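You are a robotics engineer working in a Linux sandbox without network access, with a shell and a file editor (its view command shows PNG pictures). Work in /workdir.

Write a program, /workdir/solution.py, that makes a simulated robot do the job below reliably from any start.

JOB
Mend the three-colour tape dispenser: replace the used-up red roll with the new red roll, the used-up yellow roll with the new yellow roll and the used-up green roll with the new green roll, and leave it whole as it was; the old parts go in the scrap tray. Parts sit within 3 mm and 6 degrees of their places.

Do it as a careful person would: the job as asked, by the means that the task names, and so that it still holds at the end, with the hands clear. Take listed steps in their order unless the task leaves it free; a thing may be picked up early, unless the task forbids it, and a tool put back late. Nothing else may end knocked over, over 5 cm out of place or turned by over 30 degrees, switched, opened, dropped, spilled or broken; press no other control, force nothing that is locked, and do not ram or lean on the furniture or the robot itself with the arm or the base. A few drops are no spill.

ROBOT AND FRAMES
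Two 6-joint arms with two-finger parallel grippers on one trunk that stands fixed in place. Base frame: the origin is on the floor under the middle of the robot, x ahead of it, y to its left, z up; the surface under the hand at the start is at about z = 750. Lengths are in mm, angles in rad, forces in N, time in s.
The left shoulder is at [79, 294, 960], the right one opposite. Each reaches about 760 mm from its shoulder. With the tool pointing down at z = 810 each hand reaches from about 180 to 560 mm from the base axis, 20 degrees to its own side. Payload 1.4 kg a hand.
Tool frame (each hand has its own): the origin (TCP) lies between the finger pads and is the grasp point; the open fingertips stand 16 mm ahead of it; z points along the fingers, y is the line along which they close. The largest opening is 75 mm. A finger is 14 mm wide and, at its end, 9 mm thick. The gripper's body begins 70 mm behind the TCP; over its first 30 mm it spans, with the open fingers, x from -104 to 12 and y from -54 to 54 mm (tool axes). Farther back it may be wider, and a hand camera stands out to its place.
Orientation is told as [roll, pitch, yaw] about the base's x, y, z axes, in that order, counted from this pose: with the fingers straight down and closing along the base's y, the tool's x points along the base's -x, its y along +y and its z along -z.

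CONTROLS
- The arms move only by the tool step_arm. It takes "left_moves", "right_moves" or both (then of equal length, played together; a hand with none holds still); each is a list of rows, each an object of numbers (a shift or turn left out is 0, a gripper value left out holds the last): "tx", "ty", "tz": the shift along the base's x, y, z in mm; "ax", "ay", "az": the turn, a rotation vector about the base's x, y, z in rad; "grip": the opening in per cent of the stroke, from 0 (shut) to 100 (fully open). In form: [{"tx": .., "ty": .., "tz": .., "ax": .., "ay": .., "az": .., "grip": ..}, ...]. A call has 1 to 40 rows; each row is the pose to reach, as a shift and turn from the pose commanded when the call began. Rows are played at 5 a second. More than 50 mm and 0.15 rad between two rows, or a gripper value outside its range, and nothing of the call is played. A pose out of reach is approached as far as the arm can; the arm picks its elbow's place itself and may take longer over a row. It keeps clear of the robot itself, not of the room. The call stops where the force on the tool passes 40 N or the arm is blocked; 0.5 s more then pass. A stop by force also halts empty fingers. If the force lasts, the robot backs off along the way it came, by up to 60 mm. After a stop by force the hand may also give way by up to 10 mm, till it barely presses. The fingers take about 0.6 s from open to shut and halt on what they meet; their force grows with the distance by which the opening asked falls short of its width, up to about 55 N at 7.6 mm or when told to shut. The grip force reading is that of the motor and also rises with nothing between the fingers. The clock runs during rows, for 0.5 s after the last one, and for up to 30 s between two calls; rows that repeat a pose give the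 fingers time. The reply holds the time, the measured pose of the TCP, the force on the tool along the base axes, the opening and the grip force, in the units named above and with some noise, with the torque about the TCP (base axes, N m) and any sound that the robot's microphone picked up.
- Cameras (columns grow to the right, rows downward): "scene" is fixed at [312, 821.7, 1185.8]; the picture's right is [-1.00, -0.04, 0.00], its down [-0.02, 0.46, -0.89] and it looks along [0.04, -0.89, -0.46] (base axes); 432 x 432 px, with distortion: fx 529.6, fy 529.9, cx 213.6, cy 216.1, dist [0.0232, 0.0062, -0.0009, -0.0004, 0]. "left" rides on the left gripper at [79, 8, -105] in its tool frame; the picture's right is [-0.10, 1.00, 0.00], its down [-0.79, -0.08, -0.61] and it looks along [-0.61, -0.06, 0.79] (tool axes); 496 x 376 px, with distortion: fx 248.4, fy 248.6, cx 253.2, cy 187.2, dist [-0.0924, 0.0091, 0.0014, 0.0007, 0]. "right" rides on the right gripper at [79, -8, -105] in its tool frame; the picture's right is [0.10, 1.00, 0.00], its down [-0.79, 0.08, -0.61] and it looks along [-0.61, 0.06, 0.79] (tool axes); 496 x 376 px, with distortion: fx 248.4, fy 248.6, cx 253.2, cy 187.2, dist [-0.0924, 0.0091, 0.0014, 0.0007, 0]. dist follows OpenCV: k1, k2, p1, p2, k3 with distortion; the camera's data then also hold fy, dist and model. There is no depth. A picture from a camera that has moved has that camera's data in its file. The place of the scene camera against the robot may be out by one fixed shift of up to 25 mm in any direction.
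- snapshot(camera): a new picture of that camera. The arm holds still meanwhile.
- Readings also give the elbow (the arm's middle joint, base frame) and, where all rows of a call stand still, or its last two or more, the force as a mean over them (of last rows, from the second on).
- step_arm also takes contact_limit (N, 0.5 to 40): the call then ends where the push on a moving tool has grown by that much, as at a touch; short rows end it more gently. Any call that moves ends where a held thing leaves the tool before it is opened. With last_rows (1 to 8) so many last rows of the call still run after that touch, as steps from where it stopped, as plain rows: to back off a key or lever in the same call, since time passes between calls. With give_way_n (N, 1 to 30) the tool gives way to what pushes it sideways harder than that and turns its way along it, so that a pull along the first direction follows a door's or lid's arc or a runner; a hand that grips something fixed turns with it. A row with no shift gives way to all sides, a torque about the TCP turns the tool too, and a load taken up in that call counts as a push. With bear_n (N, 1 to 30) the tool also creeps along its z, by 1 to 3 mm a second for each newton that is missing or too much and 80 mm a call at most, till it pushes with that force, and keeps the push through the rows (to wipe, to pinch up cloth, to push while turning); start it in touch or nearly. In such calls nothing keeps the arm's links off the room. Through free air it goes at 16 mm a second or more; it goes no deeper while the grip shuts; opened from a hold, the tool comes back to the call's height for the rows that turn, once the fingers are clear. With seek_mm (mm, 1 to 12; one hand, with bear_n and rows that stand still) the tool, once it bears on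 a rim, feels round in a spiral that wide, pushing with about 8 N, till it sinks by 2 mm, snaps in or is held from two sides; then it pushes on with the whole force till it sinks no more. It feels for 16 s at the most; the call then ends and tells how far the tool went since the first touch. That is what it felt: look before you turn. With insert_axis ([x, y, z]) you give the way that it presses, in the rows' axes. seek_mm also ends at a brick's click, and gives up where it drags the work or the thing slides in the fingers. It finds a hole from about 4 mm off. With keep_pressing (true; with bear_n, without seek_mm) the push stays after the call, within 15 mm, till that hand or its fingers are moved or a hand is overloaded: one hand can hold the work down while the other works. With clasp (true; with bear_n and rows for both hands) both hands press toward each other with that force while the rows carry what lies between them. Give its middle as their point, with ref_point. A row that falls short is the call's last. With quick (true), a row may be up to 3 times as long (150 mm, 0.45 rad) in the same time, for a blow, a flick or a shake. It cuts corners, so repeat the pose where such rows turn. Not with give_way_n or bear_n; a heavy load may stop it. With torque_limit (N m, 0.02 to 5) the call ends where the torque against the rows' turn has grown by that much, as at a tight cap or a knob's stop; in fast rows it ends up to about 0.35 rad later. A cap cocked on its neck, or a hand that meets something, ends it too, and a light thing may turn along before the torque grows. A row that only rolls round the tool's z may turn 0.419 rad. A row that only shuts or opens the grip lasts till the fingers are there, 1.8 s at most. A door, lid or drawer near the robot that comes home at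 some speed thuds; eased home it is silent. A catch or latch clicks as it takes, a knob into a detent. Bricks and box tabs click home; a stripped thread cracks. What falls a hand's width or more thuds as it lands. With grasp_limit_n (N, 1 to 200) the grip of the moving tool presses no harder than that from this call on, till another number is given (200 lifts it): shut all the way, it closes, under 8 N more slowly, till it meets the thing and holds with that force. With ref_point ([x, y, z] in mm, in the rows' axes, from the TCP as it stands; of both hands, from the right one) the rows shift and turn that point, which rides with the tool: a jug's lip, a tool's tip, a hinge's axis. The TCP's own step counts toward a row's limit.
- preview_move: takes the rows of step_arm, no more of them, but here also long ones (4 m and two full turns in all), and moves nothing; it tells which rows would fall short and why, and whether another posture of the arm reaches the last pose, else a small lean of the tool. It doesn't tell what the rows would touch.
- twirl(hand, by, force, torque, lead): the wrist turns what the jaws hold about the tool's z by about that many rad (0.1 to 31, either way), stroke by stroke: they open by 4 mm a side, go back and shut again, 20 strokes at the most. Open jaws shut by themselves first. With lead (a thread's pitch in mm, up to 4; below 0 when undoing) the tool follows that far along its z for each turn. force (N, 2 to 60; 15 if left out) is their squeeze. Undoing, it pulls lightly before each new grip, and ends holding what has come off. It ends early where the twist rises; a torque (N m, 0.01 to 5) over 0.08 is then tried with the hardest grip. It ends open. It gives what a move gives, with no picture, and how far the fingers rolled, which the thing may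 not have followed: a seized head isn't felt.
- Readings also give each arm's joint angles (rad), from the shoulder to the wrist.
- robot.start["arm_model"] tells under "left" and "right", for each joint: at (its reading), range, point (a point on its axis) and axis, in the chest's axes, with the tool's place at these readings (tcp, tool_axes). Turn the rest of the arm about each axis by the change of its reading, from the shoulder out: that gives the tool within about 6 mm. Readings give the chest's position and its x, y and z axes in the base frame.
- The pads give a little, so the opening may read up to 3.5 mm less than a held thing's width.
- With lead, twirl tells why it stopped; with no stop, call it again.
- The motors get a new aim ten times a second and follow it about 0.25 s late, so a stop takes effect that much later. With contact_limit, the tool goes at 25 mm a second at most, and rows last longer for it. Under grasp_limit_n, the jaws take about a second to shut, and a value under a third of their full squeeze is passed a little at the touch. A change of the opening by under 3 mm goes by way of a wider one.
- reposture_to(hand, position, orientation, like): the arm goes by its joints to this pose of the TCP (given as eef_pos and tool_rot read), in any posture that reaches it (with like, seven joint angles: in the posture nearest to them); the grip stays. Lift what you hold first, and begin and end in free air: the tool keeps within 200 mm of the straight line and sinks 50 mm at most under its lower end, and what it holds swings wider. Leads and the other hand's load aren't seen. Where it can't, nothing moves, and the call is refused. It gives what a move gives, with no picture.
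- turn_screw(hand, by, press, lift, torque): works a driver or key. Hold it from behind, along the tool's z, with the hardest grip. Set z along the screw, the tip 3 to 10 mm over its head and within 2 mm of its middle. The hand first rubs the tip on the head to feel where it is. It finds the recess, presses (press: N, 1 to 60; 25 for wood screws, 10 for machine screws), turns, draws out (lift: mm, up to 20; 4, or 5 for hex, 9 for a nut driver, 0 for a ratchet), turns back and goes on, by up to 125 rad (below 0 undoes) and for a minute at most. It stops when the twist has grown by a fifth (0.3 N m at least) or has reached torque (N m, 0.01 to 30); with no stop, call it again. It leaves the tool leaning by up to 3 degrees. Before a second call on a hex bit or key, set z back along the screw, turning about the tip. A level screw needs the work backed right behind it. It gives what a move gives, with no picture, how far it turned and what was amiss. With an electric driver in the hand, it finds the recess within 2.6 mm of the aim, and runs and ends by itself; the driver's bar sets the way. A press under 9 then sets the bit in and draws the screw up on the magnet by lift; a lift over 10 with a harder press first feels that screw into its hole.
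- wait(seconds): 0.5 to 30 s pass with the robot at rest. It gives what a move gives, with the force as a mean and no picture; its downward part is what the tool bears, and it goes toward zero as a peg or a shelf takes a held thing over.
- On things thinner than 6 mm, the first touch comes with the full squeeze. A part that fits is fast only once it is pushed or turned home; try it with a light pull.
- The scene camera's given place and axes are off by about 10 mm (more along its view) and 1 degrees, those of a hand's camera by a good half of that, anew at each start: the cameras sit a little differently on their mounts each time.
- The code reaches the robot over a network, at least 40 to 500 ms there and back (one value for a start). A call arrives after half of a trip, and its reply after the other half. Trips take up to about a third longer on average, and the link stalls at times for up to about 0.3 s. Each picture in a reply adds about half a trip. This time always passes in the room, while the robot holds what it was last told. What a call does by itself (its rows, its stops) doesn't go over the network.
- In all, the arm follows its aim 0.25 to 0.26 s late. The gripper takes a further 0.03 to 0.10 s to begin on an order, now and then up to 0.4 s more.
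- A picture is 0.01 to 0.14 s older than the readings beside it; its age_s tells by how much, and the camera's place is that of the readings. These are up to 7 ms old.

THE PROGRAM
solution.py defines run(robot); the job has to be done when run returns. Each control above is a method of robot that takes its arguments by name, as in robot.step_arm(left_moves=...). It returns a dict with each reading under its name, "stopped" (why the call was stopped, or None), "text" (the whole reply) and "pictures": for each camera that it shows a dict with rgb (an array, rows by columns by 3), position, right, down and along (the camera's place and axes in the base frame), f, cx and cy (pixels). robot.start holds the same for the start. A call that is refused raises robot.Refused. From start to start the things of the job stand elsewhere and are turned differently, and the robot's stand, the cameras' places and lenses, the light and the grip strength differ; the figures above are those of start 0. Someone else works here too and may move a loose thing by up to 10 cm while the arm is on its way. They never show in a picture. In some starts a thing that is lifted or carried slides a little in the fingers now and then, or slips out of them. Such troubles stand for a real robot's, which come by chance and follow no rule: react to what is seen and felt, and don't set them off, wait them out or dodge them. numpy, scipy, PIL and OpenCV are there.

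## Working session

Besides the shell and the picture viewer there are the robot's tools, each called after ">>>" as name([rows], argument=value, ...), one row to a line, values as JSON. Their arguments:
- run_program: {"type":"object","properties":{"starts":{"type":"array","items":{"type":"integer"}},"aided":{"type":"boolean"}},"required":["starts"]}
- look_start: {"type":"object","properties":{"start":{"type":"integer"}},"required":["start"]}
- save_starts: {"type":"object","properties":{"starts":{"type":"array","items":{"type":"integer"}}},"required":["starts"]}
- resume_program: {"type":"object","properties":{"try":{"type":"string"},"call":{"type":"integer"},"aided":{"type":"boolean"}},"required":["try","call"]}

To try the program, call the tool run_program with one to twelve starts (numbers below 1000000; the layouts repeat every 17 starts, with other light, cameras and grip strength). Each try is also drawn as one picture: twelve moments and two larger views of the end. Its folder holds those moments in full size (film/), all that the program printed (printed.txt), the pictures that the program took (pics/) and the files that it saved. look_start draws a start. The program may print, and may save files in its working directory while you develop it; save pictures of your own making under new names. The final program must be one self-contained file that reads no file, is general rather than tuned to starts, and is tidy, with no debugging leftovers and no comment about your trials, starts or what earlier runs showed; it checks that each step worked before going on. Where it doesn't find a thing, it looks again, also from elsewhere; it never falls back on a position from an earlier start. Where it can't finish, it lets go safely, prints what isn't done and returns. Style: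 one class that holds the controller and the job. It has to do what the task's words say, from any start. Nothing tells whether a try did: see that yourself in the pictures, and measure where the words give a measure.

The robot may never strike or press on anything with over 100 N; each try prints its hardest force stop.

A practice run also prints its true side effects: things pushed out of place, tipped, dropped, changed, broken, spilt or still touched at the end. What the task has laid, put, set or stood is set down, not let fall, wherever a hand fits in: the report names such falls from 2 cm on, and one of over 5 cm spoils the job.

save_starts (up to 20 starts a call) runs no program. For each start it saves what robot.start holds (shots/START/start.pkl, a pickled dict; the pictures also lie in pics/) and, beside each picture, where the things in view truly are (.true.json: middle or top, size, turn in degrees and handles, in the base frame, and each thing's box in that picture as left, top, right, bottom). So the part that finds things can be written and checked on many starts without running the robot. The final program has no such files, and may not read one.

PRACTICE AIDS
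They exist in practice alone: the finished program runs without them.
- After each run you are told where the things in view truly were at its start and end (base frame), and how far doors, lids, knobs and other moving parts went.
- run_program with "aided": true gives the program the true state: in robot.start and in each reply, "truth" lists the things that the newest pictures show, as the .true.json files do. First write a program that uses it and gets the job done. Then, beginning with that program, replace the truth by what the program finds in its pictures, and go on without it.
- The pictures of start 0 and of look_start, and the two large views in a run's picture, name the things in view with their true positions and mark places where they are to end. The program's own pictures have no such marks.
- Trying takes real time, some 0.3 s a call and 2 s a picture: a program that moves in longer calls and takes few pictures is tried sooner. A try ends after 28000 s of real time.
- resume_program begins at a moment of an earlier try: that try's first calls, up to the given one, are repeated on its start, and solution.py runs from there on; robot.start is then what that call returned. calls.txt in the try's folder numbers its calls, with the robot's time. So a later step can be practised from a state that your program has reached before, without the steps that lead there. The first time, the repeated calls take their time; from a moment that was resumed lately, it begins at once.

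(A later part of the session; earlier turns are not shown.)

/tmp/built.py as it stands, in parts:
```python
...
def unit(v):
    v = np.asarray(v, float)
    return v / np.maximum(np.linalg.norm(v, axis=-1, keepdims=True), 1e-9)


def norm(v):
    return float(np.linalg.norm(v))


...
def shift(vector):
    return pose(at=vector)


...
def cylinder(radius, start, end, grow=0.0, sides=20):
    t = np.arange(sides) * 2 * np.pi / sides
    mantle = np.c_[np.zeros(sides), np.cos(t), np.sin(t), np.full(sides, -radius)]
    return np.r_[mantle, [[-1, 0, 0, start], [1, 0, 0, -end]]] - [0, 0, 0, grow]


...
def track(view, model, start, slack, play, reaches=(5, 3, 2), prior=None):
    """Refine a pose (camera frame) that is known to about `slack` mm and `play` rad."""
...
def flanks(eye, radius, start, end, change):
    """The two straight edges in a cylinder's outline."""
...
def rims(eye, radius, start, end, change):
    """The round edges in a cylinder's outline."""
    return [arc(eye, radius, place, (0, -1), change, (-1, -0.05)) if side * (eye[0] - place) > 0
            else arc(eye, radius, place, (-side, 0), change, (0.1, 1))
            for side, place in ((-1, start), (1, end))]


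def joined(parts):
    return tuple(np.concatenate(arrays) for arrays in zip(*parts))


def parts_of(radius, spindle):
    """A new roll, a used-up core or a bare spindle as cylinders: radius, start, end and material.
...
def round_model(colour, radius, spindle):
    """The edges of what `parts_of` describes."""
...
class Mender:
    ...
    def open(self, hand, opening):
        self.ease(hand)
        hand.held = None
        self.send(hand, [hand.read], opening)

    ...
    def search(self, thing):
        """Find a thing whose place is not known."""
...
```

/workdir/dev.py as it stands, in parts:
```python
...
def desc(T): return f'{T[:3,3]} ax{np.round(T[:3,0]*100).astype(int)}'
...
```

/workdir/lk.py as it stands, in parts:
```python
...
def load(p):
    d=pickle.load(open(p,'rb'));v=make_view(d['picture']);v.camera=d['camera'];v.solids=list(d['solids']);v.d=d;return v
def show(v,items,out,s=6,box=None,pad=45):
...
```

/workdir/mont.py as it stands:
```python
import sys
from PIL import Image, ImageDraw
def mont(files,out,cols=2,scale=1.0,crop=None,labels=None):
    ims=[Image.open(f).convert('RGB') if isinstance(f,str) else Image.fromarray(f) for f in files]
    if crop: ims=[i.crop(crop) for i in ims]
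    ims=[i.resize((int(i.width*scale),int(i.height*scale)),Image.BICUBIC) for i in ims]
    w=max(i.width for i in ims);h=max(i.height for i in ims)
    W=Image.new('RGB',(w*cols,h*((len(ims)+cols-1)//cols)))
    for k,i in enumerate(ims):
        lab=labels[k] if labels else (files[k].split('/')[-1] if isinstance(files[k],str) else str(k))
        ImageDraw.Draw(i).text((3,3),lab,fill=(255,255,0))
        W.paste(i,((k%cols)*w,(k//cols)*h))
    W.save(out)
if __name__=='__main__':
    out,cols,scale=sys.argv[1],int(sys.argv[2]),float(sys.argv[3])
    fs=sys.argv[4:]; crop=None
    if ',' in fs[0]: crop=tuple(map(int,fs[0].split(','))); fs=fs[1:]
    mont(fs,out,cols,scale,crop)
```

```bash
cd /workdir; d=runs/024_start6/dbg; ls $d | head -60 | tr '\n' ' '; python3 mont.py /tmp/a.png 2 0.8 $d/064_r.jpg $d/067_r.jpg $d/131_r.jpg $d/134_r.jpg; ./C 24:6 62 80 "red roll" ribbed
```

```text
000_l.jpg 000_l.pkl 000_r.jpg 000_r.pkl 003_r.jpg 003_r.pkl 005_r.jpg 005_r.pkl 008_r.jpg 008_r.pkl 010_r.jpg 010_r.pkl 013_r.jpg 013_r.pkl 015_l.jpg 015_l.pkl 017_l.jpg 017_l.pkl 019_l.jpg 019_l.pkl 021_l.jpg 021_l.pkl 023_l.jpg 023_l.pkl 025_l.jpg 025_l.pkl 034_l.jpg 034_l.pkl 037_l.jpg 037_l.pkl 039_r.jpg 039_r.pkl 042_r.jpg 042_r.pkl 051_l.jpg 051_l.pkl 054_l.jpg 054_l.pkl 061_l.jpg 061_l.pkl 064_r.jpg 064_r.pkl 067_r.jpg 067_r.pkl 082_r.jpg 082_r.pkl 085_r.jpg 085_r.pkl 091_r.jpg 091_r.pkl 093_r.jpg 093_r.pkl 096_r.jpg 096_r.pkl 098_l.jpg 098_l.pkl 101_l.jpg 101_l.pkl 109_l.jpg 109_l.pkl 62 t148 l10 [-99.6 215.6 165.9] gNone | L [307.5 395.7 992.7] F[1 0 0] w47.4 R [ 299.  -398.2  989.6] F[-1  0  0] w28.6 
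63 t150 r8 [-111.   -52.  -139.3] gNone | L [307.5 395.7 992.7] F[ 0 -1  0] w47.4 R [ 185.8 -449.7  852. ] F[ 1 -1  1] w28.6 
64 snapshot [('ribbed spindle', [181.0, -451.0, 825.0], 179), ('ribbed spindle', [344.0, -54.0, 795.0], 90), ('ribbed spindle', [359.0, -106.0, 795.0], 90), ('red roll', [186.0, -455.0, 759.0], 0), ('used-up red roll', [409.0, 178.0, 771.0], 90)]
65 t153 r2 [ 1.8 -6.8 -9.7] gNone | L [307.6 395.7 992.8] F[ 0 -1  0] w47.4 R [ 186.2 -455.2  841. ] F[-2  1  0] w28.6 
66 t154 r1 [ 1.4 -1.5 -7.6] gNone | L [307.6 395.7 992.8] F[ 1 -1 -1] w47.4 R [ 189.6 -459.3  834.1] F[0 0 2] w28.6 
67 snapshot [('ribbed spindle', [186.0, -459.0, 807.0], 178), ('ribbed spindle', [344.0, -54.0, 795.0], 90), ('ribbed spindle', [359.0, -106.0, 795.0], 90), ('red roll', [186.0, -455.0, 759.0], 0), ('used-up red roll', [409.0, 178.0, 771.0], 90)]
68 t156 r1 [-3.6  3.5 -3.1] gNone | L [307.6 395.7 992.9] F[ 0  0 -1] w47.4 R [ 185.1 -455.3  829.5] F[ 0  0 -1] w28.6 
69 t157 r1 [ 1.2 -1.4 -1.1] gNone | L [307.6 395.7 992.9] F[ 0  0 -1] w47.4 R [ 186.9 -456.7  829.2] F[ 1 -2  0] w28.6 
70 t158 r1 [-0.7  0.1 -3.8] gNone | L [307.7 395.6 992.9] F[0 0 0] w47.4 R [ 187.2 -457.4  826.6] F[0 1 1] w28.6 
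71 t159 r1 [-1.   0.8 -4.2] gNone | L [307.6 395.7 993. ] F[ 0  0 -1] w47.4 R [ 185.  -456.7  821.6] F[1 0 1] w28.6 
72 t160 r1 [ 1.1  0.2 -3.3] gNone | L [307.6 395.7 993. ] F[ 0 -1 -1] w47.4 R [ 186.9 -457.   818.8] F[ 0 -1  2] w28.6 
73 t161 r2 [-0.9  0.6 -6.5] gNone | L [307.7 395.7 993. ] F[0 1 0] w47.4 R [ 185.4 -455.8  814.9] F[0 0 4] w28.6 
74 t163 r2 [ 0.5 -0.5 -7.6] gNone | L [307.7 395.7 993. ] F[ 0  0 -1] w47.4 R [ 185.6 -455.9  814.2] F[ 0  2 12] w28.4 
75 t164 r3 [ 0.3 -0.4 -6.9] gNone | L [307.7 395.7 993.1] F[ 0  0 -1] w47.4 R [ 194.2 -457.9  803.1] F[2 0 6] w28.4 
76 t165 r2 [-4.2  0.8  2.1] gNone | L [307.7 395.7 993.1] F[1 0 0] w47.4 R [ 190.5 -458.8  802.6] F[ 3 -1  4] w28.4 
77 t167 l3 [0. 0. 0.] gNone | L [307.7 395.7 993.1] F[-1  0 -1] w47.4 R [ 190.4 -458.5  802.5] F[1 0 3] w28.4 
78 t168 r3 [0. 0. 0.] gNone | L [307.7 395.7 993.2] F[1 1 0] w47.4 R [ 190.3 -458.5  802.4] F[ 2 -1  3] w28.4 
79 t169 l1 [0. 0. 0.] g79 | L [307.7 395.4 994.5] F[0 0 0] w59.6 R [ 190.3 -458.5  802.4] F[ 2 -1  4] w28.4 
80 t171 r6 [ 0.8 -0.8 50.4] gNone | L [307.7 395.3 994.4] F[ 0  1 -1] w59.6 R [ 184.4 -453.7  847.3] F[-1  0 -2] w28.4 
```

View /tmp/a.png

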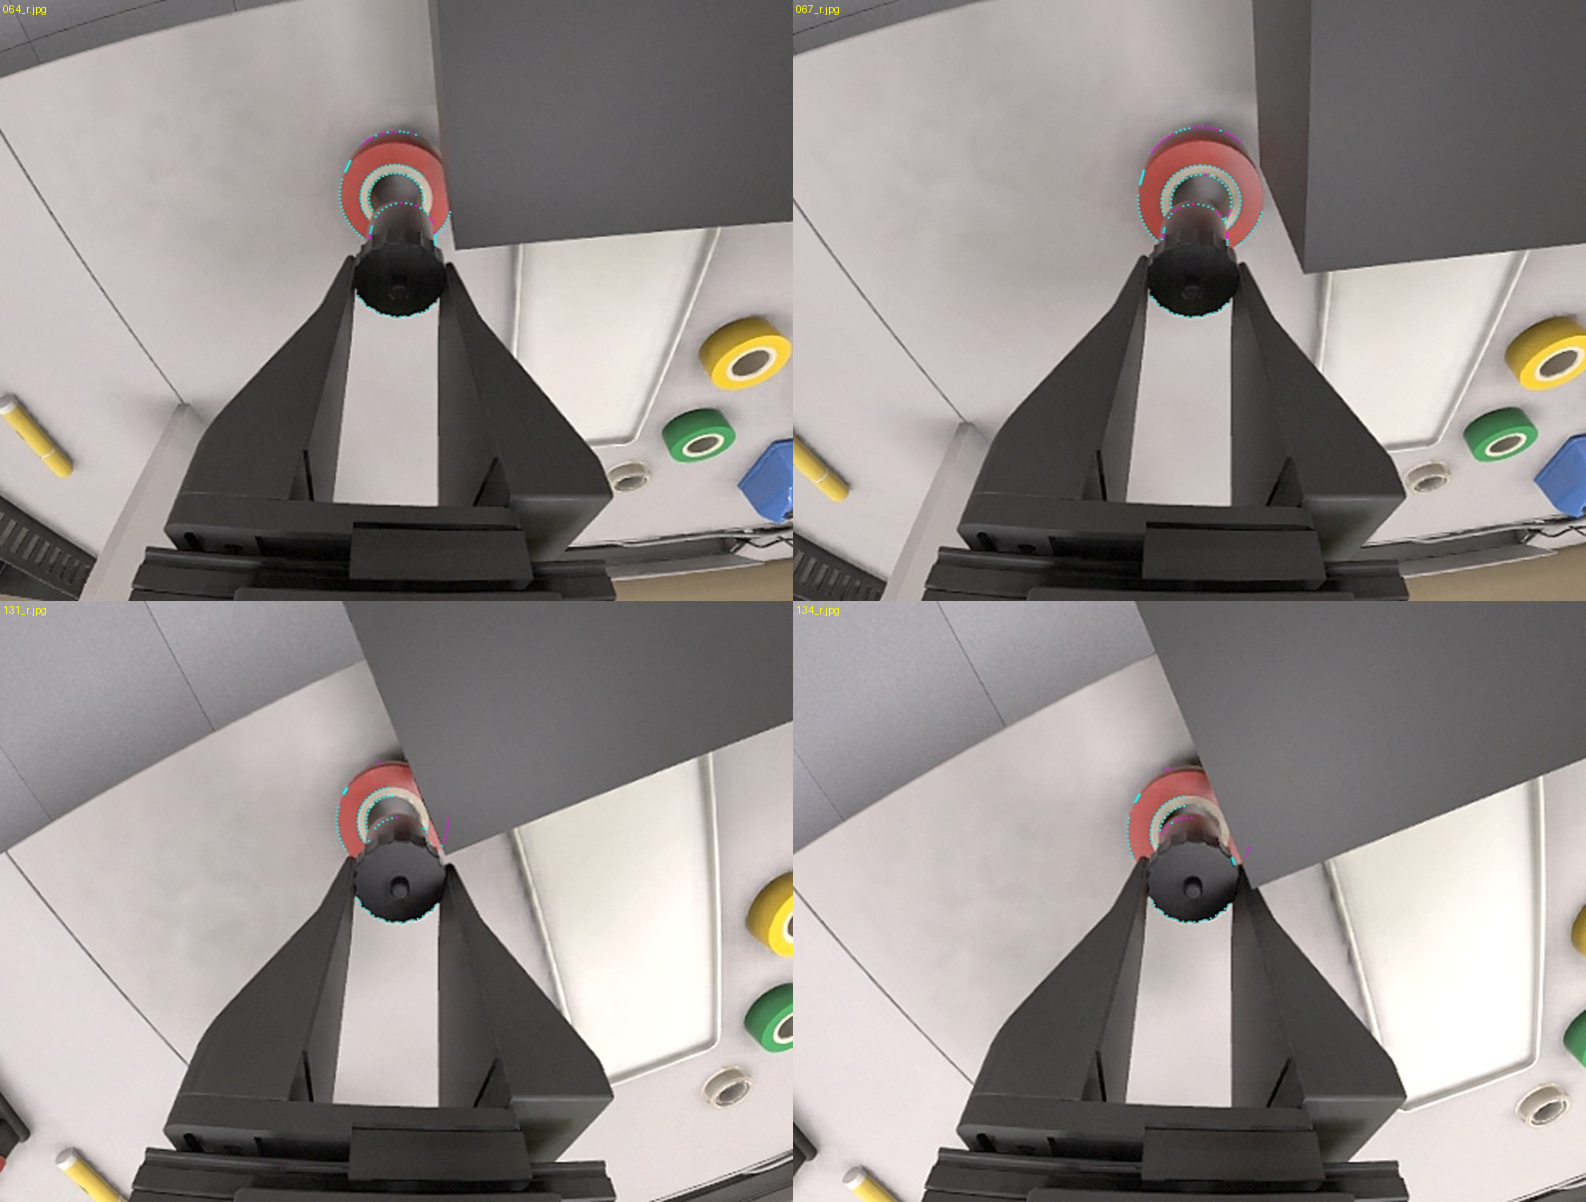

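```bash
cd /workdir; cat lk.py t_held.py; cat > t_bias.py <<'E'
import glob,re,numpy as np,collections,sys
np.set_printoptions(precision=1,suppress=True,linewidth=200)
rows=collections.defaultdict(list)
for d in sorted(sum([glob.glob(f'runs/{int(r):03d}_*') for r in sys.argv[1:]],[])):
    fresh={};step=''
    for l in open(d+'/log.txt'):
        if '==' in l: step=l.split('==')[1].strip()
        m=re.search(r'shut (\w+) for (\S+) .* True',l)
        if m: fresh[m.group(2)]=True
        m=re.search(r'held (.*?) (\d\.\d\d)/(\d+) \[([^\]]*)\] ax\[([^\]]*)\] was \[([^\]]*)\] ax\[([^\]]*)\] w (\S+)',l)
        if not m: continue
        name,sc=m.group(1),float(m.group(2));p,a,p0,a0=[np.array(m.group(k).split(),float) for k in(4,5,6,7)]
        key={'u':'34.0','n':'54.0','s':'30.0'}[name[0]];f=fresh.get(key);fresh[key]=False
        if sc<.55: continue
        los=p0-(79,0,-104);los[1]=0;los/=np.linalg.norm(los);perp=np.cross([0,1,0],los)
        tilt=np.degrees(np.arctan2(-a0[0],-a0[2]));t1=np.degrees(np.arctan2(-a[0],-a[2]))
        kind=name[0]+(' top' if abs(a0[2])>68 else ' 113' if a0[0]<0 else ' -67')
        rows[kind,bool(f)].append(((p-p0)@los,(p-p0)@perp,p[1],t1-tilt,sc,d.split('start')[-1]))
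for k in sorted(rows):
    v=np.array([r[:5] for r in rows[k]]);print(k,len(v),'median',np.median(v,0),'mad',1.5*np.median(abs(v-np.median(v,0)),0))
    if k[1]:
        by=collections.defaultdict(list)
        for r in rows[k]: by[r[5]].append(round(r[0],1))
        print('    ',{s:[float(x) for x in b] for s,b in by.items()})
E
python3 t_bias.py 22 23 24
```

```text
# offline helper: load a saved look and try fits on it
import pickle,sys,numpy as np,cv2
import dev
from dev import *
def load(p):
    d=pickle.load(open(p,'rb'));v=make_view(d['picture']);v.camera=d['camera'];v.solids=list(d['solids']);v.d=d;return v
def show(v,items,out,s=6,box=None,pad=45):
    im=cv2.resize((np.clip(v.image/200,0,1)**.6*255).astype(np.uint8),None,fx=s,fy=s,interpolation=cv2.INTER_CUBIC)
    allp=[]
    for it in items:
        if isinstance(it,tuple):
            p,px,n,c=visible_edges(v,it[0],it[1]);good=[None]*len(px)
        else:
            if not hasattr(it,'pixels'): continue
            px,good=it.pixels,it.good
        allp+=list(px)
        for q,g in zip(px,good):
            cv2.circle(im,tuple(((q+.5)*s*16-8).astype(int).tolist()),24,(255,255,0) if g is None else (0,255,255) if g else (255,0,255),-1,cv2.LINE_AA,4)
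    if box is None:
        c=np.mean(allp,0);box=[c[0]-pad,c[1]-pad,c[0]+pad,c[1]+pad]
    x0,y0,x1,y1=[max(0,int(b*s)) for b in box]
    im=im[y0:y1,x0:x1]
    if out: cv2.imwrite(out,im[...,::-1])
    return im
from lk import *
ims=[]
for f,c in (('024_start2/dbg/340_l','green'),('024_start10/dbg/143_l','red')):
    v=load(f'runs/{f}.pkl');M=v.d['mount'];v.solids=v.solids[:3];model=round_model(c,ROLL,0)
    T0=v.d['fits'][0][0];ray=unit(T0[:3,3]);row=[]
    for d in (0,3,6,9):
        x=track(v,model,shift(ray*d)@T0,8,.15);print(f,d,f'{x.score:.2f}',x.count,desc(M@x.T))
        if d in(0,6): row.append(show(v,[x],None,6,(185,120,325,260)))
    print(desc(M),v.width if hasattr(v,'width') else v.d['width'])
    ims.append(np.hstack(row))
cv2.imwrite('/tmp/a.png',np.vstack(ims)[...,::-1])
('n -67', False) 89 median [ 0.1  0.  -0.1  0.   0.8] mad [0.3 0.1 0.2 0.2 0.1]
('n -67', True) 28 median [-1.9 -1.1 -0.1  0.   0.7] mad [1.6 1.2 0.2 0.8 0.1]
     {'4': [-3.3], '0': [4.5], '1': [5.8, -1.3, -1.7, -2.2, -2.5], '13': [-0.6, -3.0, 2.9], '3': [0.1, -2.0, -1.1], '8': [-1.7, -3.1, -2.0], '10': [-5.2], '2': [-1.5, -3.3, -4.2, -2.6], '6': [-1.2, -2.9, -2.1, 1.3, 1.4, 2.2], '7': [-2.5]}
('n 113', False) 19 median [-0.1  0.   0.   0.   0.8] mad [0.2 0.1 0.2 0.7 0. ]
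('n 113', True) 7 median [-0.2  0.2 -0.1  0.   0.8] mad [0.6 0.3 0.  0.7 0. ]
     {'0': [-0.2, 0.1], '5': [-2.5, -2.2], '6': [-1.6], '7': [0.2, -0.2]}
('n top', False) 35 median [0.1 0.1 0.  0.5 0.8] mad [0.3 0.1 0.2 0.8 0.1]
('n top', True) 33 median [-1.2 -1.7  0.1 -1.7  0.8] mad [1.2 0.9 0.2 0.6 0.1]
     {'4': [-1.4, -2.7], '0': [-0.2, -0.3, -2.2], '1': [-0.5, 0.1, -0.3, -2.3, -0.3], '13': [-2.1, -0.9, -1.4], '3': [1.2, -0.8, -2.1, -2.0], '8': [-2.7, -1.8, -0.5], '10': [0.5, -0.8], '2': [-1.3, 1.3, -3.3], '5': [-1.2, 0.5], '6': [-0.6, -1.3, 1.9], '7': [-1.9, -1.2, -1.4]}
('s 113', False) 2 median [ 0.7  0.  -0.6 -0.2  0.9] mad [0.4 0.1 0.1 0.4 0. ]
('s top', False) 47 median [ 0.6 -0.1  0.2  0.5  0.9] mad [0.7 0.1 0.2 0.8 0.1]
('s top', True) 36 median [ 3.3  0.1  0.2 -0.9  1. ] mad [1.3 1.  0.2 2.3 0.1]
     {'4': [2.9, 4.2, 2.9], '0': [-0.1, 3.4, 5.9], '1': [1.9, 3.6, 3.5, 1.9, 3.0, 2.7], '10': [2.2, 6.0], '13': [4.9, 4.3, 3.5], '3': [2.4, 4.2, 3.3], '8': [6.4, 4.3, 4.6], '2': [3.2, 3.4, 2.8], '5': [3.9, 4.3, 2.7], '6': [4.5, 2.3, 1.3, 2.7], '7': [1.8, 2.7, 3.7]}
('u -67', False) 71 median [-0.1  0.  -0.2  0.   0.8] mad [1.2 0.2 0.2 0.8 0.1]
('u -67', True) 23 median [ 2.5 -1.  -0.3  0.8  0.9] mad [0.9 0.6 0.1 0.8 0. ]
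     {'4': [3.8, 3.2, 3.9], '1': [1.4, 2.6, 3.0, 1.8, 2.5, 2.6], '10': [2.9, 3.7], '3': [1.0, 2.5, 2.5], '8': [3.1, 1.9, 2.6], '2': [1.0, 1.8, 1.9], '6': [0.9, 2.0, 2.0]}
('u 113', False) 37 median [ 0.4 -0.  -0.1  0.8  0.7] mad [0.7 0.2 0.2 1.1 0.1]
('u 113', True) 13 median [-0.5  0.2 -0.1  1.3  0.7] mad [1.4 0.4 0.3 0.8 0. ]
     {'0': [-0.5, -1.4, -2.0], '13': [1.9, 0.3, -0.1], '5': [1.5, 1.0, -0.5, -2.1], '7': [-1.4, -1.1, -2.5]}
```

```bash
cd /workdir; cat > t_sp.py <<'E'
from lk import *
import glob
ims=[]
fs=[f for f in sorted(glob.glob('runs/02[34]_start*/dbg/*_r.pkl'))]
seen=set();k=0
for f in fs:
    d=pickle.load(open(f,'rb'))
    if not(d['held'] and d['held'].startswith('spindle')): continue
    key=(f.split('/')[1])
    if key in seen: continue
    seen.add(key)
    v=load(f);v.solids=v.solids[:3];model=round_model('red',DRUM,0);T,guess=d['fits'][0][:2]
    ray=unit(guess[:3,3]);P=T.copy();P[:3,3]=unit(T[:3,3])*norm(guess[:3,3])
    x=track(v,model,P,.3,.03,(2,))
    im=show(v,[(model,x.T)],None,7,None,pad=42);im=cv2.resize(im,(520,520))
    cv2.putText(im,f.split('/')[1][4:]+f' {desc(d["mount"]@x.T)}',(5,15),0,.5,(255,0,0),1);ims.append(im)
    if len(ims)==6:break
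cv2.imwrite('/tmp/a.png',np.vstack([np.hstack(ims[:3]),np.hstack(ims[3:])])[...,::-1])
E
python3 t_sp.py
```

```text
(no output)
```

View /tmp/a.png

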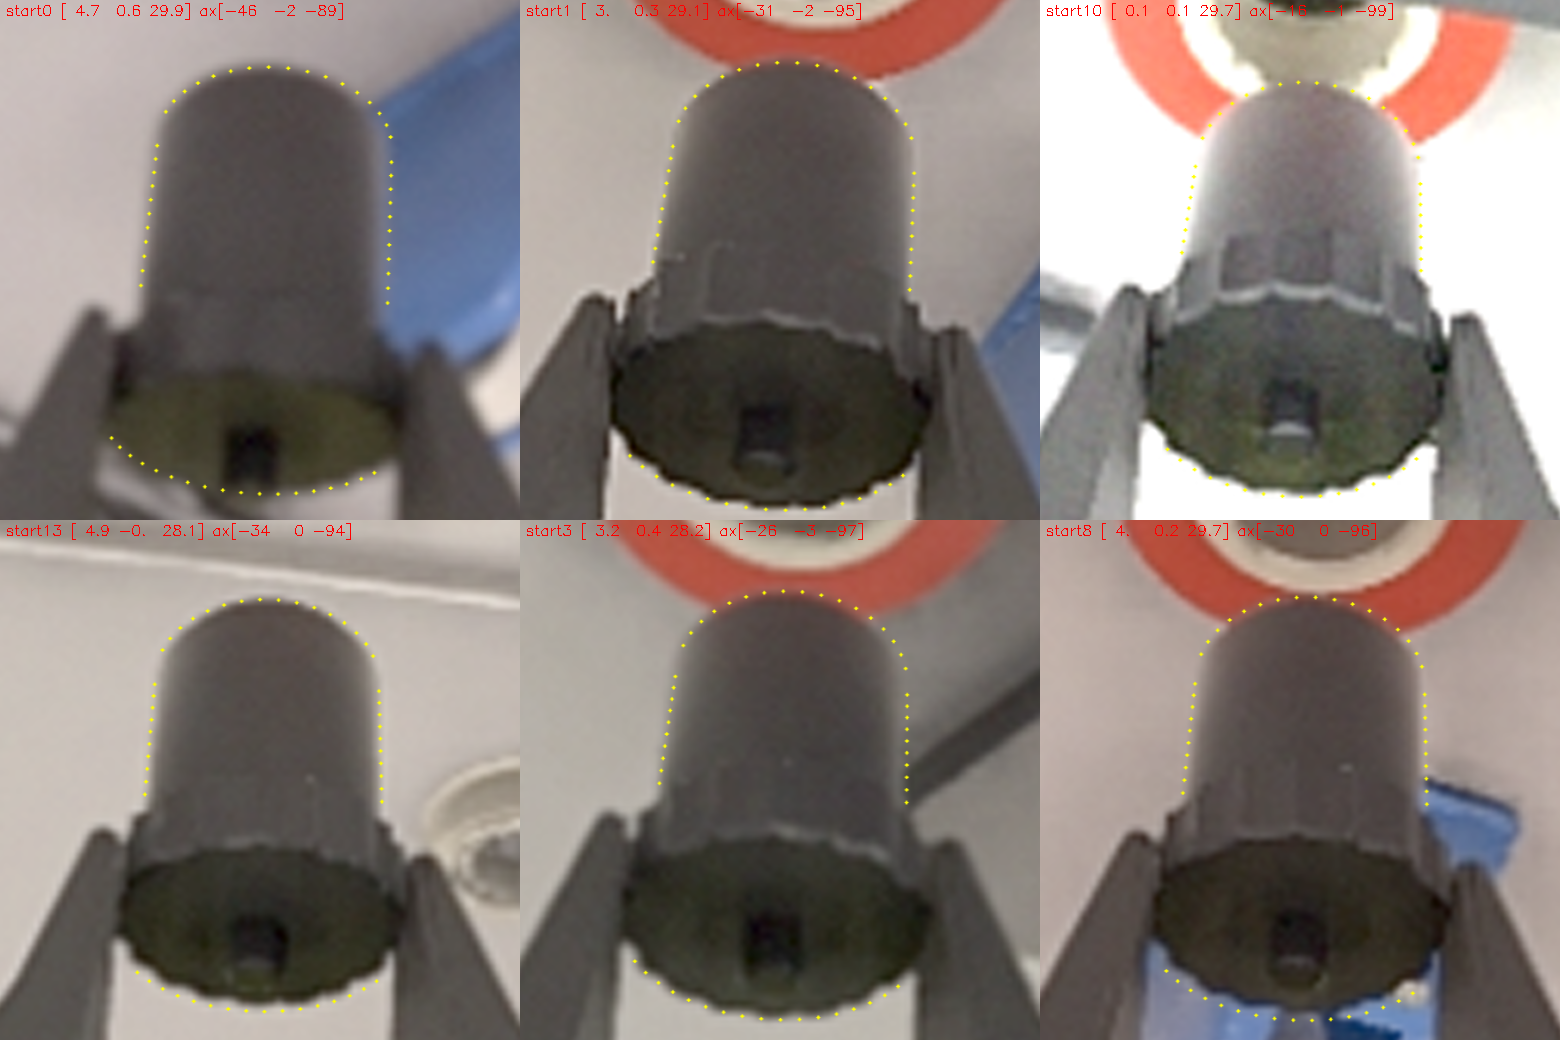

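```bash
cd /workdir; cat > t_held.py <<'E'
from lk import *
ims=[]
for f,c in (('024_start2/dbg/340_l','green'),('024_start10/dbg/143_l','red')):
    v=load(f'runs/{f}.pkl');M=v.d['mount'];v.solids=v.solids[:3];model=round_model(c,ROLL,0)
    T0=v.d['fits'][0][0];ray=unit(T0[:3,3]);row=[]
    x=track(v,model,T0,8,.15);row.append(show(v,[x],None,6,(185,120,325,250)));print(desc(M@x.T))
    x=track(v,model,shift(ray*4.5)@T0,.1,.15,(2,));row.append(show(v,[x],None,6,(185,120,325,250)));print(desc(M@x.T))
    ims.append(np.hstack(row))
cv2.imwrite('/tmp/a.png',np.vstack(ims)[...,::-1])
E
python3 t_held.py
```

```text
[-1.6 -0.   4. ] ax[ 96  -2 -28]
[-4.2 -0.5  7.6] ax[ 96  -1 -30]
[-2.6 -0.   4.9] ax[ 96  -1 -28]
[-5.3 -0.3  8.4] ax[ 95  -2 -31]
```

View /tmp/a.png

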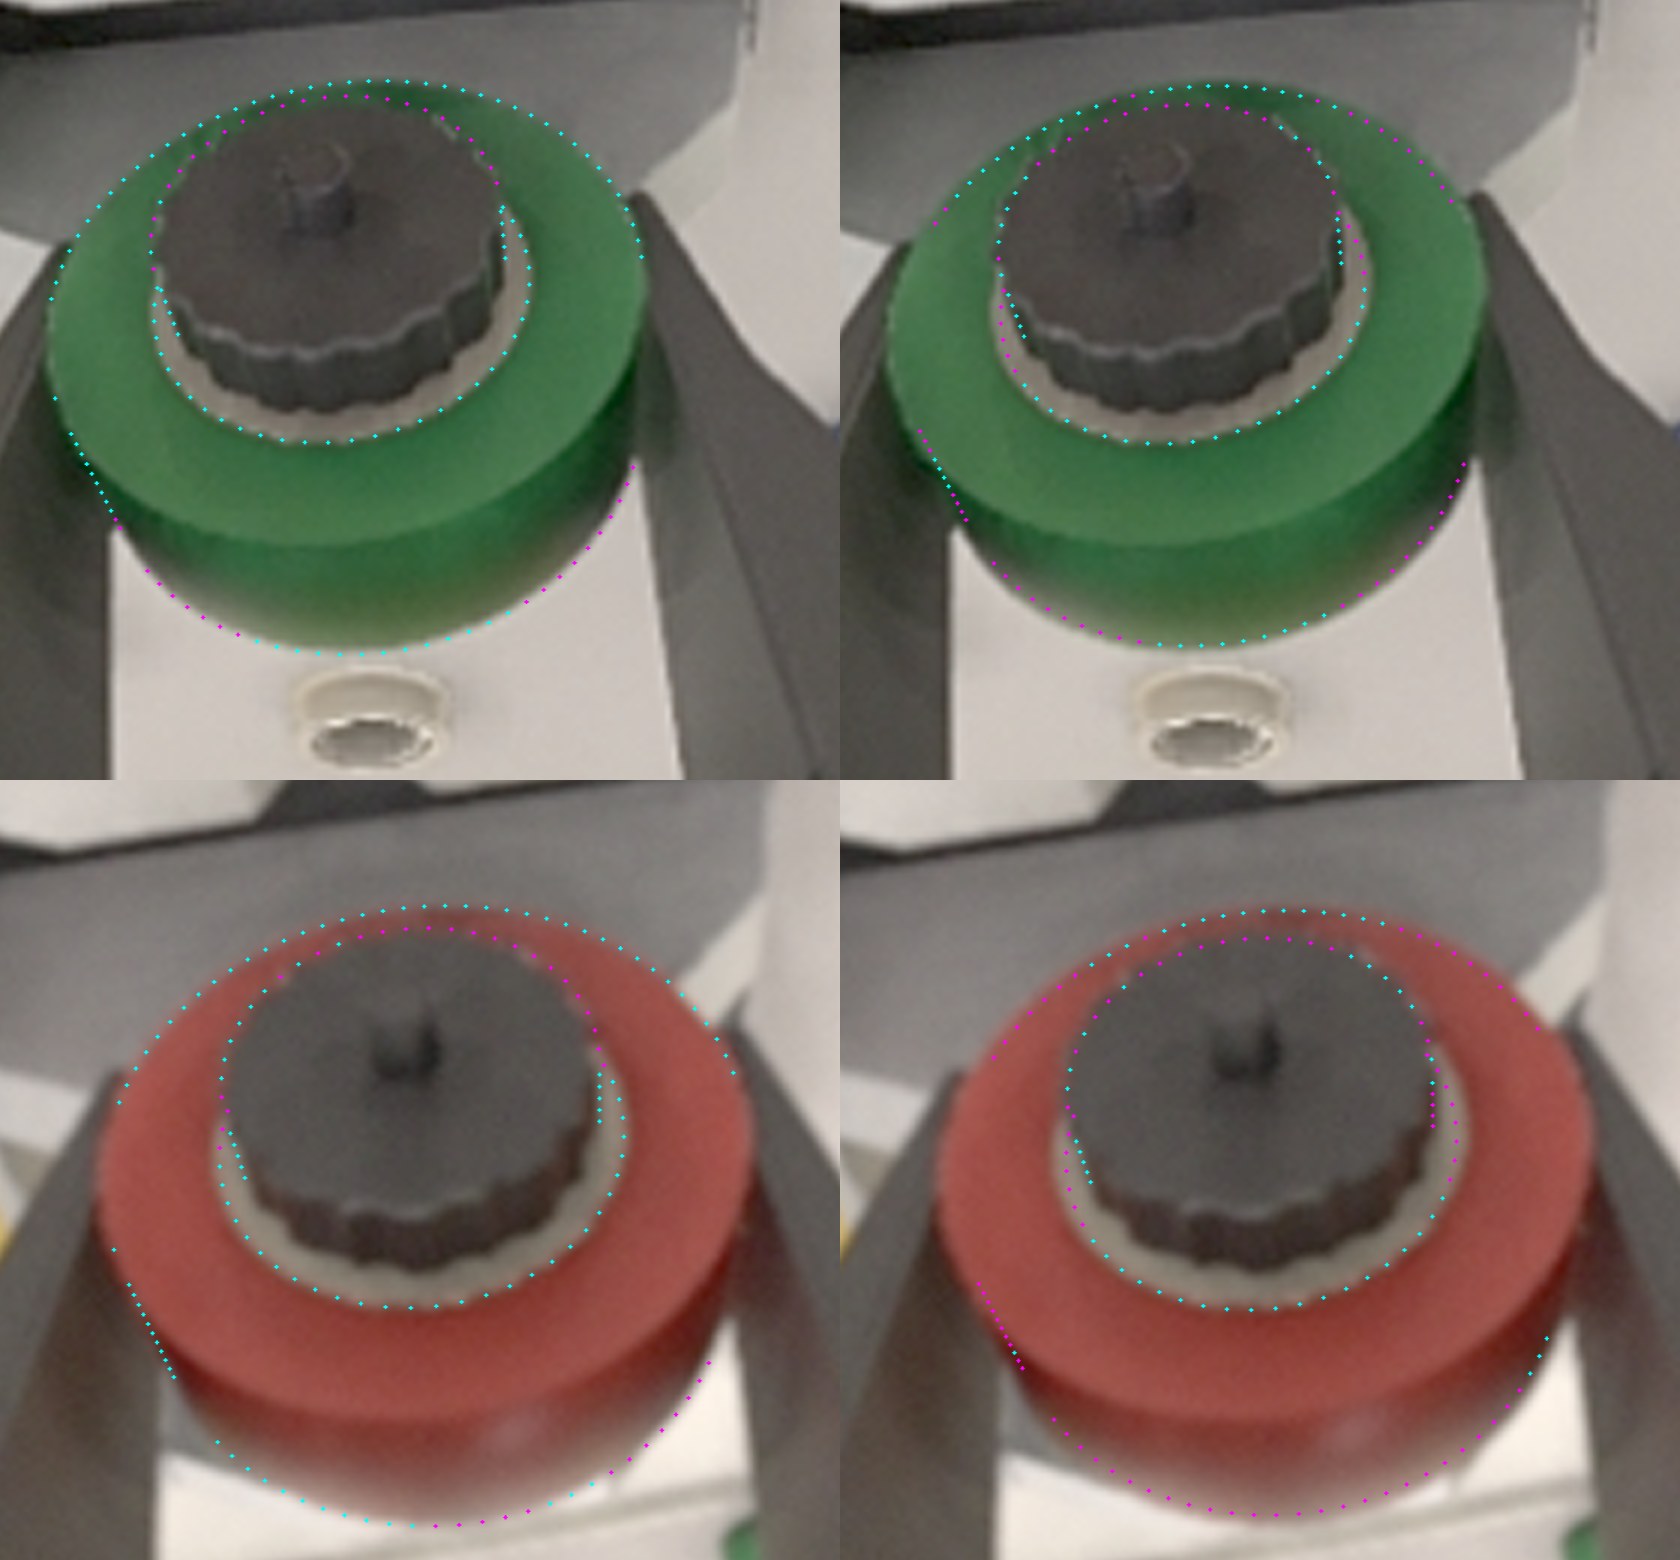

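```bash
cd /workdir; cat > t_sp2.py <<'E'
from lk import *
import glob,re,collections
data=[]
for d in sorted(glob.glob('runs/02[34]_start*')):
    fresh={}
    for l in open(d+'/log.txt'):
        m=re.search(r'shut (\w+) for (\S+) .* True',l)
        if m: fresh[m.group(2)]=m.group(1)
        m=re.search(r'\[(\d+) t\d+\]   held (.*?) (\d\.\d\d)/',l)
        if not m: continue
        name=m.group(2);key={'u':'34.0','n':'54.0','s':'30.0'}[name[0]];h=fresh.pop(key,None)
        if not h or float(m.group(3))<.55: continue
        try: v=load(f'{d}/dbg/{int(m.group(1)):03d}_{h[0]}.pkl')
        except FileNotFoundError: continue
        v.solids=v.solids[:3];g=v.d['fits'][0][1];a0=(v.d['mount']@g)[:3,0]
        kind=name[0]+(' top' if abs(a0[2])>.68 else ' 113' if a0[0]<0 else ' -67')
        data.append((kind,v,g,[c for c in COLOURS if c in name][0],{'u':CORE,'n':ROLL,'s':DRUM}[name[0]],v.d['fits'][0][0]))
def make(colour,radius,spindle,fl,cr,dr):
    hue, parts = HUE[colour], parts_of(radius, spindle)
    solids = [cylinder(r, start, end, -0.4) for r, start, end, _ in parts[:1] + parts[1 + (radius > DRUM):]]
    def model(eye):
        face, outline, edges = np.sign(eye[0]) * HALF, hue if radius == ROLL else ANY, []
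        if radius > DRUM: edges += rims(eye, radius, -HALF, HALF, outline) + [flanks(eye, radius, -HALF, HALF, outline)]
        if radius == ROLL: edges.append(arc(eye, CORE, face, (0, 1), hue * 0.5 + DARK * 0.7))
        if radius == CORE: edges += [arc(eye, CORE, side * 3.2, (-side, 0), hue + DARK * 0.36, (0.12, 1)) for side in (-1, 1)]
        drum, collar = ((*part[1:3], DARK) for part in parts[-3:-1])
        edges += [rims(eye,DRUM-dr, *drum)[0], flanks(eye,DRUM-fl, *drum), flanks(eye,COLLAR-cr, *collar), rims(eye,COLLAR-cr, *collar)[1]]
        return joined(edges), solids
    return model
for fl,cr,dr in ((0,0,0),(.3,0,0),(.3,.3,0),(.3,.3,.3),(.39,.39,.39),(.39,.39,0)):
    rows=collections.defaultdict(list)
    for kind,v,g,c,r,T0 in data:
        x=track(v,make(c,r,0,fl,cr,dr),T0,8,.15,prior=g);los=unit(g[:3,3]);M=v.d['mount']
        dd=x.T[:3,3]-g[:3,3];a,b=(M@x.T)[:3,0],(M@g)[:3,0]
        rows[kind].append((dd@los,dd[1]-los[1]*(dd@los),np.degrees(np.arctan2(-a[0],-a[2])-np.arctan2(-b[0],-b[2])),100*x.score))
    print(fl,cr,dr)
    for k in sorted(rows):
        v=np.array(rows[k]);print('  ',k,len(v),np.median(v,0),1.5*np.median(abs(v-np.median(v,0)),0))
E
python3 t_sp2.py
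```

```text
0 0 0
   n -67 27 [-1.7  1.1 -0.1 71.8] [1.7 1.1 0.8 7.4]
   n 113 7 [-0.2 -0.   0.  81.5] [0.5 0.1 0.2 1.9]
   n top 31 [-1.   1.7 -1.5 78. ] [1.  1.1 0.4 6.2]
   s top 33 [ 2.7 -0.1 -0.7 96.4] [1.3 1.1 1.8 5.5]
   u -67 20 [ 2.3  0.8  0.6 90.8] [0.6 0.9 0.5 3.9]
   u 113 13 [-0.3 -0.   1.5 69.5] [1.7 0.6 0.5 5.5]
0.3 0 0
   n -67 27 [-1.7  1.1 -0.1 71.8] [1.7 1.1 0.8 7.4]
   n 113 7 [-0.2 -0.   0.1 81.7] [0.5 0.1 0.2 4.8]
   n top 31 [-1.   1.7 -1.5 78. ] [1.  1.1 0.4 6.2]
   s top 33 [  1.5  -0.3  -3.4 100. ] [0.7 0.9 2.1 0. ]
   u -67 20 [ 2.3  0.8  0.6 90.8] [0.6 0.9 0.5 3.9]
   u 113 13 [ 0.1 -0.1  1.3 69.3] [1.5 0.5 0.4 3.9]
0.3 0.3 0
   n -67 27 [-2.   1.1 -0.1 70.3] [1.5 1.2 0.8 9.6]
   n 113 7 [-0.2 -0.   0.1 81.7] [0.5 0.1 0.2 4.8]
   n top 31 [-1.5  1.8 -1.7 76.3] [1.2 1.  0.5 7. ]
   s top 33 [  1.2  -0.   -2.6 100. ] [0.7 1.  1.3 0. ]
   u -67 20 [ 1.4  0.7  0.9 90.9] [0.5 0.8 0.5 5.4]
   u 113 13 [ 0.2 -0.   0.6 68.6] [1.6 0.5 0.6 2.9]
0.3 0.3 0.3
   n -67 27 [-2.   1.1 -0.1 70.3] [1.5 1.2 0.8 9.6]
   n 113 7 [-0.6 -0.1 -0.3 84.1] [0.9 0.1 0.3 3.9]
   n top 31 [-1.5  1.8 -1.7 76.3] [1.2 1.  0.5 7. ]
   s top 33 [  0.7  -0.1  -2.1 100. ] [0.9 1.  1.5 0. ]
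   u -67 20 [ 1.4  0.7  0.9 90.9] [0.5 0.8 0.5 5.4]
   u 113 13 [-0.8 -0.1  0.8 69.4] [1.7 0.6 0.5 4. ]
0.39 0.39 0.39
   n -67 27 [-2.   1.1 -0.1 67.1] [ 1.5  1.2  0.8 10.9]
   n 113 7 [-0.8 -0.1 -0.3 84.1] [1.2 0.1 0.3 2.5]
   n top 31 [-1.5  1.8 -1.8 75.7] [1.2 1.  0.5 7.1]
   s top 33 [  0.1  -0.2  -1.8 100. ] [0.8 1.  1.6 0. ]
   u -67 20 [ 1.3  0.7  0.8 93. ] [0.6 0.9 0.5 3.8]
   u 113 13 [ 0.1 -0.1  0.5 69.6] [1.1 0.3 0.5 4.3]
0.39 0.39 0
   n -67 27 [-2.   1.1 -0.1 67.1] [ 1.5  1.2  0.8 10.9]
   n 113 7 [-0.2 -0.1  0.  81.7] [0.4 0.1 0.2 3.5]
   n top 31 [-1.5  1.8 -1.8 75.7] [1.2 1.  0.5 7.1]
   s top 33 [  0.9   0.   -2.6 100. ] [0.8 1.  1.5 0. ]
   u -67 20 [ 1.3  0.7  0.8 93. ] [0.6 0.9 0.5 3.8]
   u 113 13 [ 0.2  0.   0.6 68.1] [1.3 0.5 0.4 4.2]
```

```bash
cd /workdir; ./S 24:5 40; ./L 24:5 1 40 | grep -v "approach\|settle\|measure"
```

```text
024_start5 ['[338 t548] UNFINISHED', '[338 t548] cpu 125.62302927200001'] collar +++ inspect ['0.97 0.6mm 2.1deg', '0.95 1.0mm 1.6deg']
   scrap red                 |[48 t97] RECOVER no free place in the scrap tray is in reach
   scrap red                 |[50 t102] RECOVER no free place in the scrap tray is in reach
   scrap red                 |[52 t105] RECOVER no free place in the scrap tray is in reach
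   scrap red                 |[54 t108] RECOVER no free place in the scrap tray is in reach
   scrap red                 |[56 t111] RECOVER no free place in the scrap tray is in reach
   scrap red                 |[58 t114] RECOVER no free place in the scrap tray is in reach
   set_aside left            |[60 t118] == set_aside left
   set_aside right           |[70 t137] == set_aside right
   put_down right            |[76 t145] approach right to 1 err [12. -0.5 7.6] q3 2.32
   put_down right            |[78 t148] settle right 2 calls err [14.6 -1.7 4.4] 3.1deg False
   thread yellow             |[122 t223] measure v122 0.93/183 [ 493.7 -254.7 755.6] ax[ 0 1 100] off [-8.3 16.1 -5.8] 0.5deg
   meet right                |[146 t255] settle right 0 calls err [ 5.8 -1.2 6.1] 1.2deg True
   meet right                |[147 t255] held new yellow roll 0.51/79 [ 3.5 -0.2 20. ] ax[-24 1 -97] was [-1.4 0. 8.6] ax[-26 0 -97] w 52.6
   scrap green               |[223 t375] measure v223 0.00/0 [321.9 390.3 771.2] ax[ 55 -83 -3] off [-0. 0. -0.] 0.0deg
   pick left used-up red roll|[315 t515] settle left 0 calls err [1.7 0.8 7.4] 0.6deg True
   pick left used-up red roll|[316 t515] measure v316 0.61/46 [421.5 347.9 767.7] ax[ 98 -20 8] off [ 0.4 1.1 -0.4] 3.7deg
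   pick right spindle of the |[326 t531] measure v326 0.65/42 [ 399. -341.1 757.5] ax[ 0 0 100] off [15. -1.1 -2. ] 0.2deg
   pick right spindle of the |[331 t539] !! step_arm stopped in row 1 (right hand): the held thing left the tool; the commanded pose is now the measured one ['stopped in row 1 (rig
   pick right spindle of the |[331 t539] RECOVER the right arm stopped: stopped in row 1 (right hand): the held thing left the tool; the commanded pose is now the measured one
   pick right spindle of the |[338 t548] measure v338 0.50/31 [ 398.5 -335.3 759.9] ax[ 0 -1 100] off [-0.4 5.8 2.5] 0.4deg
   pick right spindle of the |[338 t548] spot v338 spindle of the red roll FOUND [ 390.3 -335.7 765.2] ax[100 6 5] sp 15.0 0.92/69 paint 0.95
   pick right spindle of the |[338 t548] RECOVER the spindle of the red roll is out of the right hand's reach
   pick right spindle of the |[338 t548] ABORT too many recoveries
[0 t0] == survey
[23 t42] dispenser [391.8 119.  793.5] ax[84 55  0] [384. 128. 795.] tray [373.6 356.4 740.8] ax[-97  23   3] [356. 364. 762.]
[23 t42] red [ 305.2 -269.   756.8] [ 308. -262.  759.]
[23 t42] yellow [ 502.  -270.8  761.5] [ 492. -243.  759.]
[23 t42] green [ 370.1 -136.8  761.8] [ 360. -116.  763.]
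[23 t42] == draw_spindle red
[23 t42] == pick left used-up red roll
[30 t66]   shut left for 34.0 w 33.2 True other moved 
[32 t69]   held used-up red roll 0.69/93 [-2.2  0.   9.4] ax[-91  -2  42] was [-1.5 -0.   8. ] ax[-92   0  39] w 33.7
[32 t69]   meeting ('[330. -50. 905.] ax[ 38 -66  64]', 'room 6.7 body 11.7 grip', '[ 3.9  0.  28.6] ax[-41   0 -91]', 'q', array([ 0.9,  0.1,  2.4, -0.6,  1.4, -0.1]), a
[32 t69] == meet left
[34 t76]   held used-up red roll 0.61/83 [-2.5 -0.   9.6] ax[-91   1  41] was [-2.2  0.   9.4] ax[-91   0  42] w 33.7
[44 t91]   shut right for 30.0 w 28.8 True other moved [-0.4  0.7 -0.9]
[45 t92]   shut right for 30.0 w 28.7 True other moved [-0.4  0.7 -0.9]
[47 t97] !! step_arm None ['heard: pop']
[48 t97]   held used-up red roll 0.73/96 [-0.8  0.2  8.1] ax[-88  -2  47] was [-2.5 -0.   9.6] ax[-91   0  41] w 33.2
[48 t97] == scrap red
[48 t97] RECOVER no free place in the scrap tray is in reach
[48 t97]   truth [('ribbed spindle', [357.0, -82.0, 949.0], 133), ('red roll', [308.0, -262.0, 759.0], 0), ('yellow roll', [492.0, -243.0, 759.0], 0), ('green roll', [360
[50 t102]   holds [('used-up red roll', 33.2), ('spindle of the red roll', 28.8)]
[50 t102] == scrap red
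[50 t102] RECOVER no free place in the scrap tray is in reach
[50 t102]   truth [('ribbed spindle', [358.0, -83.0, 949.0], 133), ('red roll', [308.0, -262.0, 759.0], 0), ('yellow roll', [492.0, -243.0, 759.0], 0), ('green roll', [36
[52 t105]   holds [('used-up red roll', 33.2), ('spindle of the red roll', 28.8)]
[52 t105] == scrap red
[52 t105] RECOVER no free place in the scrap tray is in reach
[52 t105]   truth [('ribbed spindle', [358.0, -83.0, 949.0], 133), ('red roll', [308.0, -262.0, 759.0], 0), ('yellow roll', [492.0, -243.0, 759.0], 0), ('green roll', [36
[54 t108]   holds [('used-up red roll', 33.2), ('spindle of the red roll', 28.8)]
[54 t108] == scrap red
[54 t108] RECOVER no free place in the scrap tray is in reach
[54 t108]   truth [('ribbed spindle', [358.0, -83.0, 949.0], 133), ('red roll', [308.0, -262.0, 759.0], 0), ('yellow roll', [492.0, -243.0, 759.0], 0), ('green roll', [36
[56 t111]   holds [('used-up red roll', 33.2), ('spindle of the red roll', 28.8)]
[56 t111] == scrap red
[56 t111] RECOVER no free place in the scrap tray is in reach
[56 t111]   truth [('ribbed spindle', [358.0, -83.0, 949.0], 133), ('red roll', [308.0, -262.0, 759.0], 0), ('yellow roll', [492.0, -243.0, 759.0], 0), ('green roll', [36
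```

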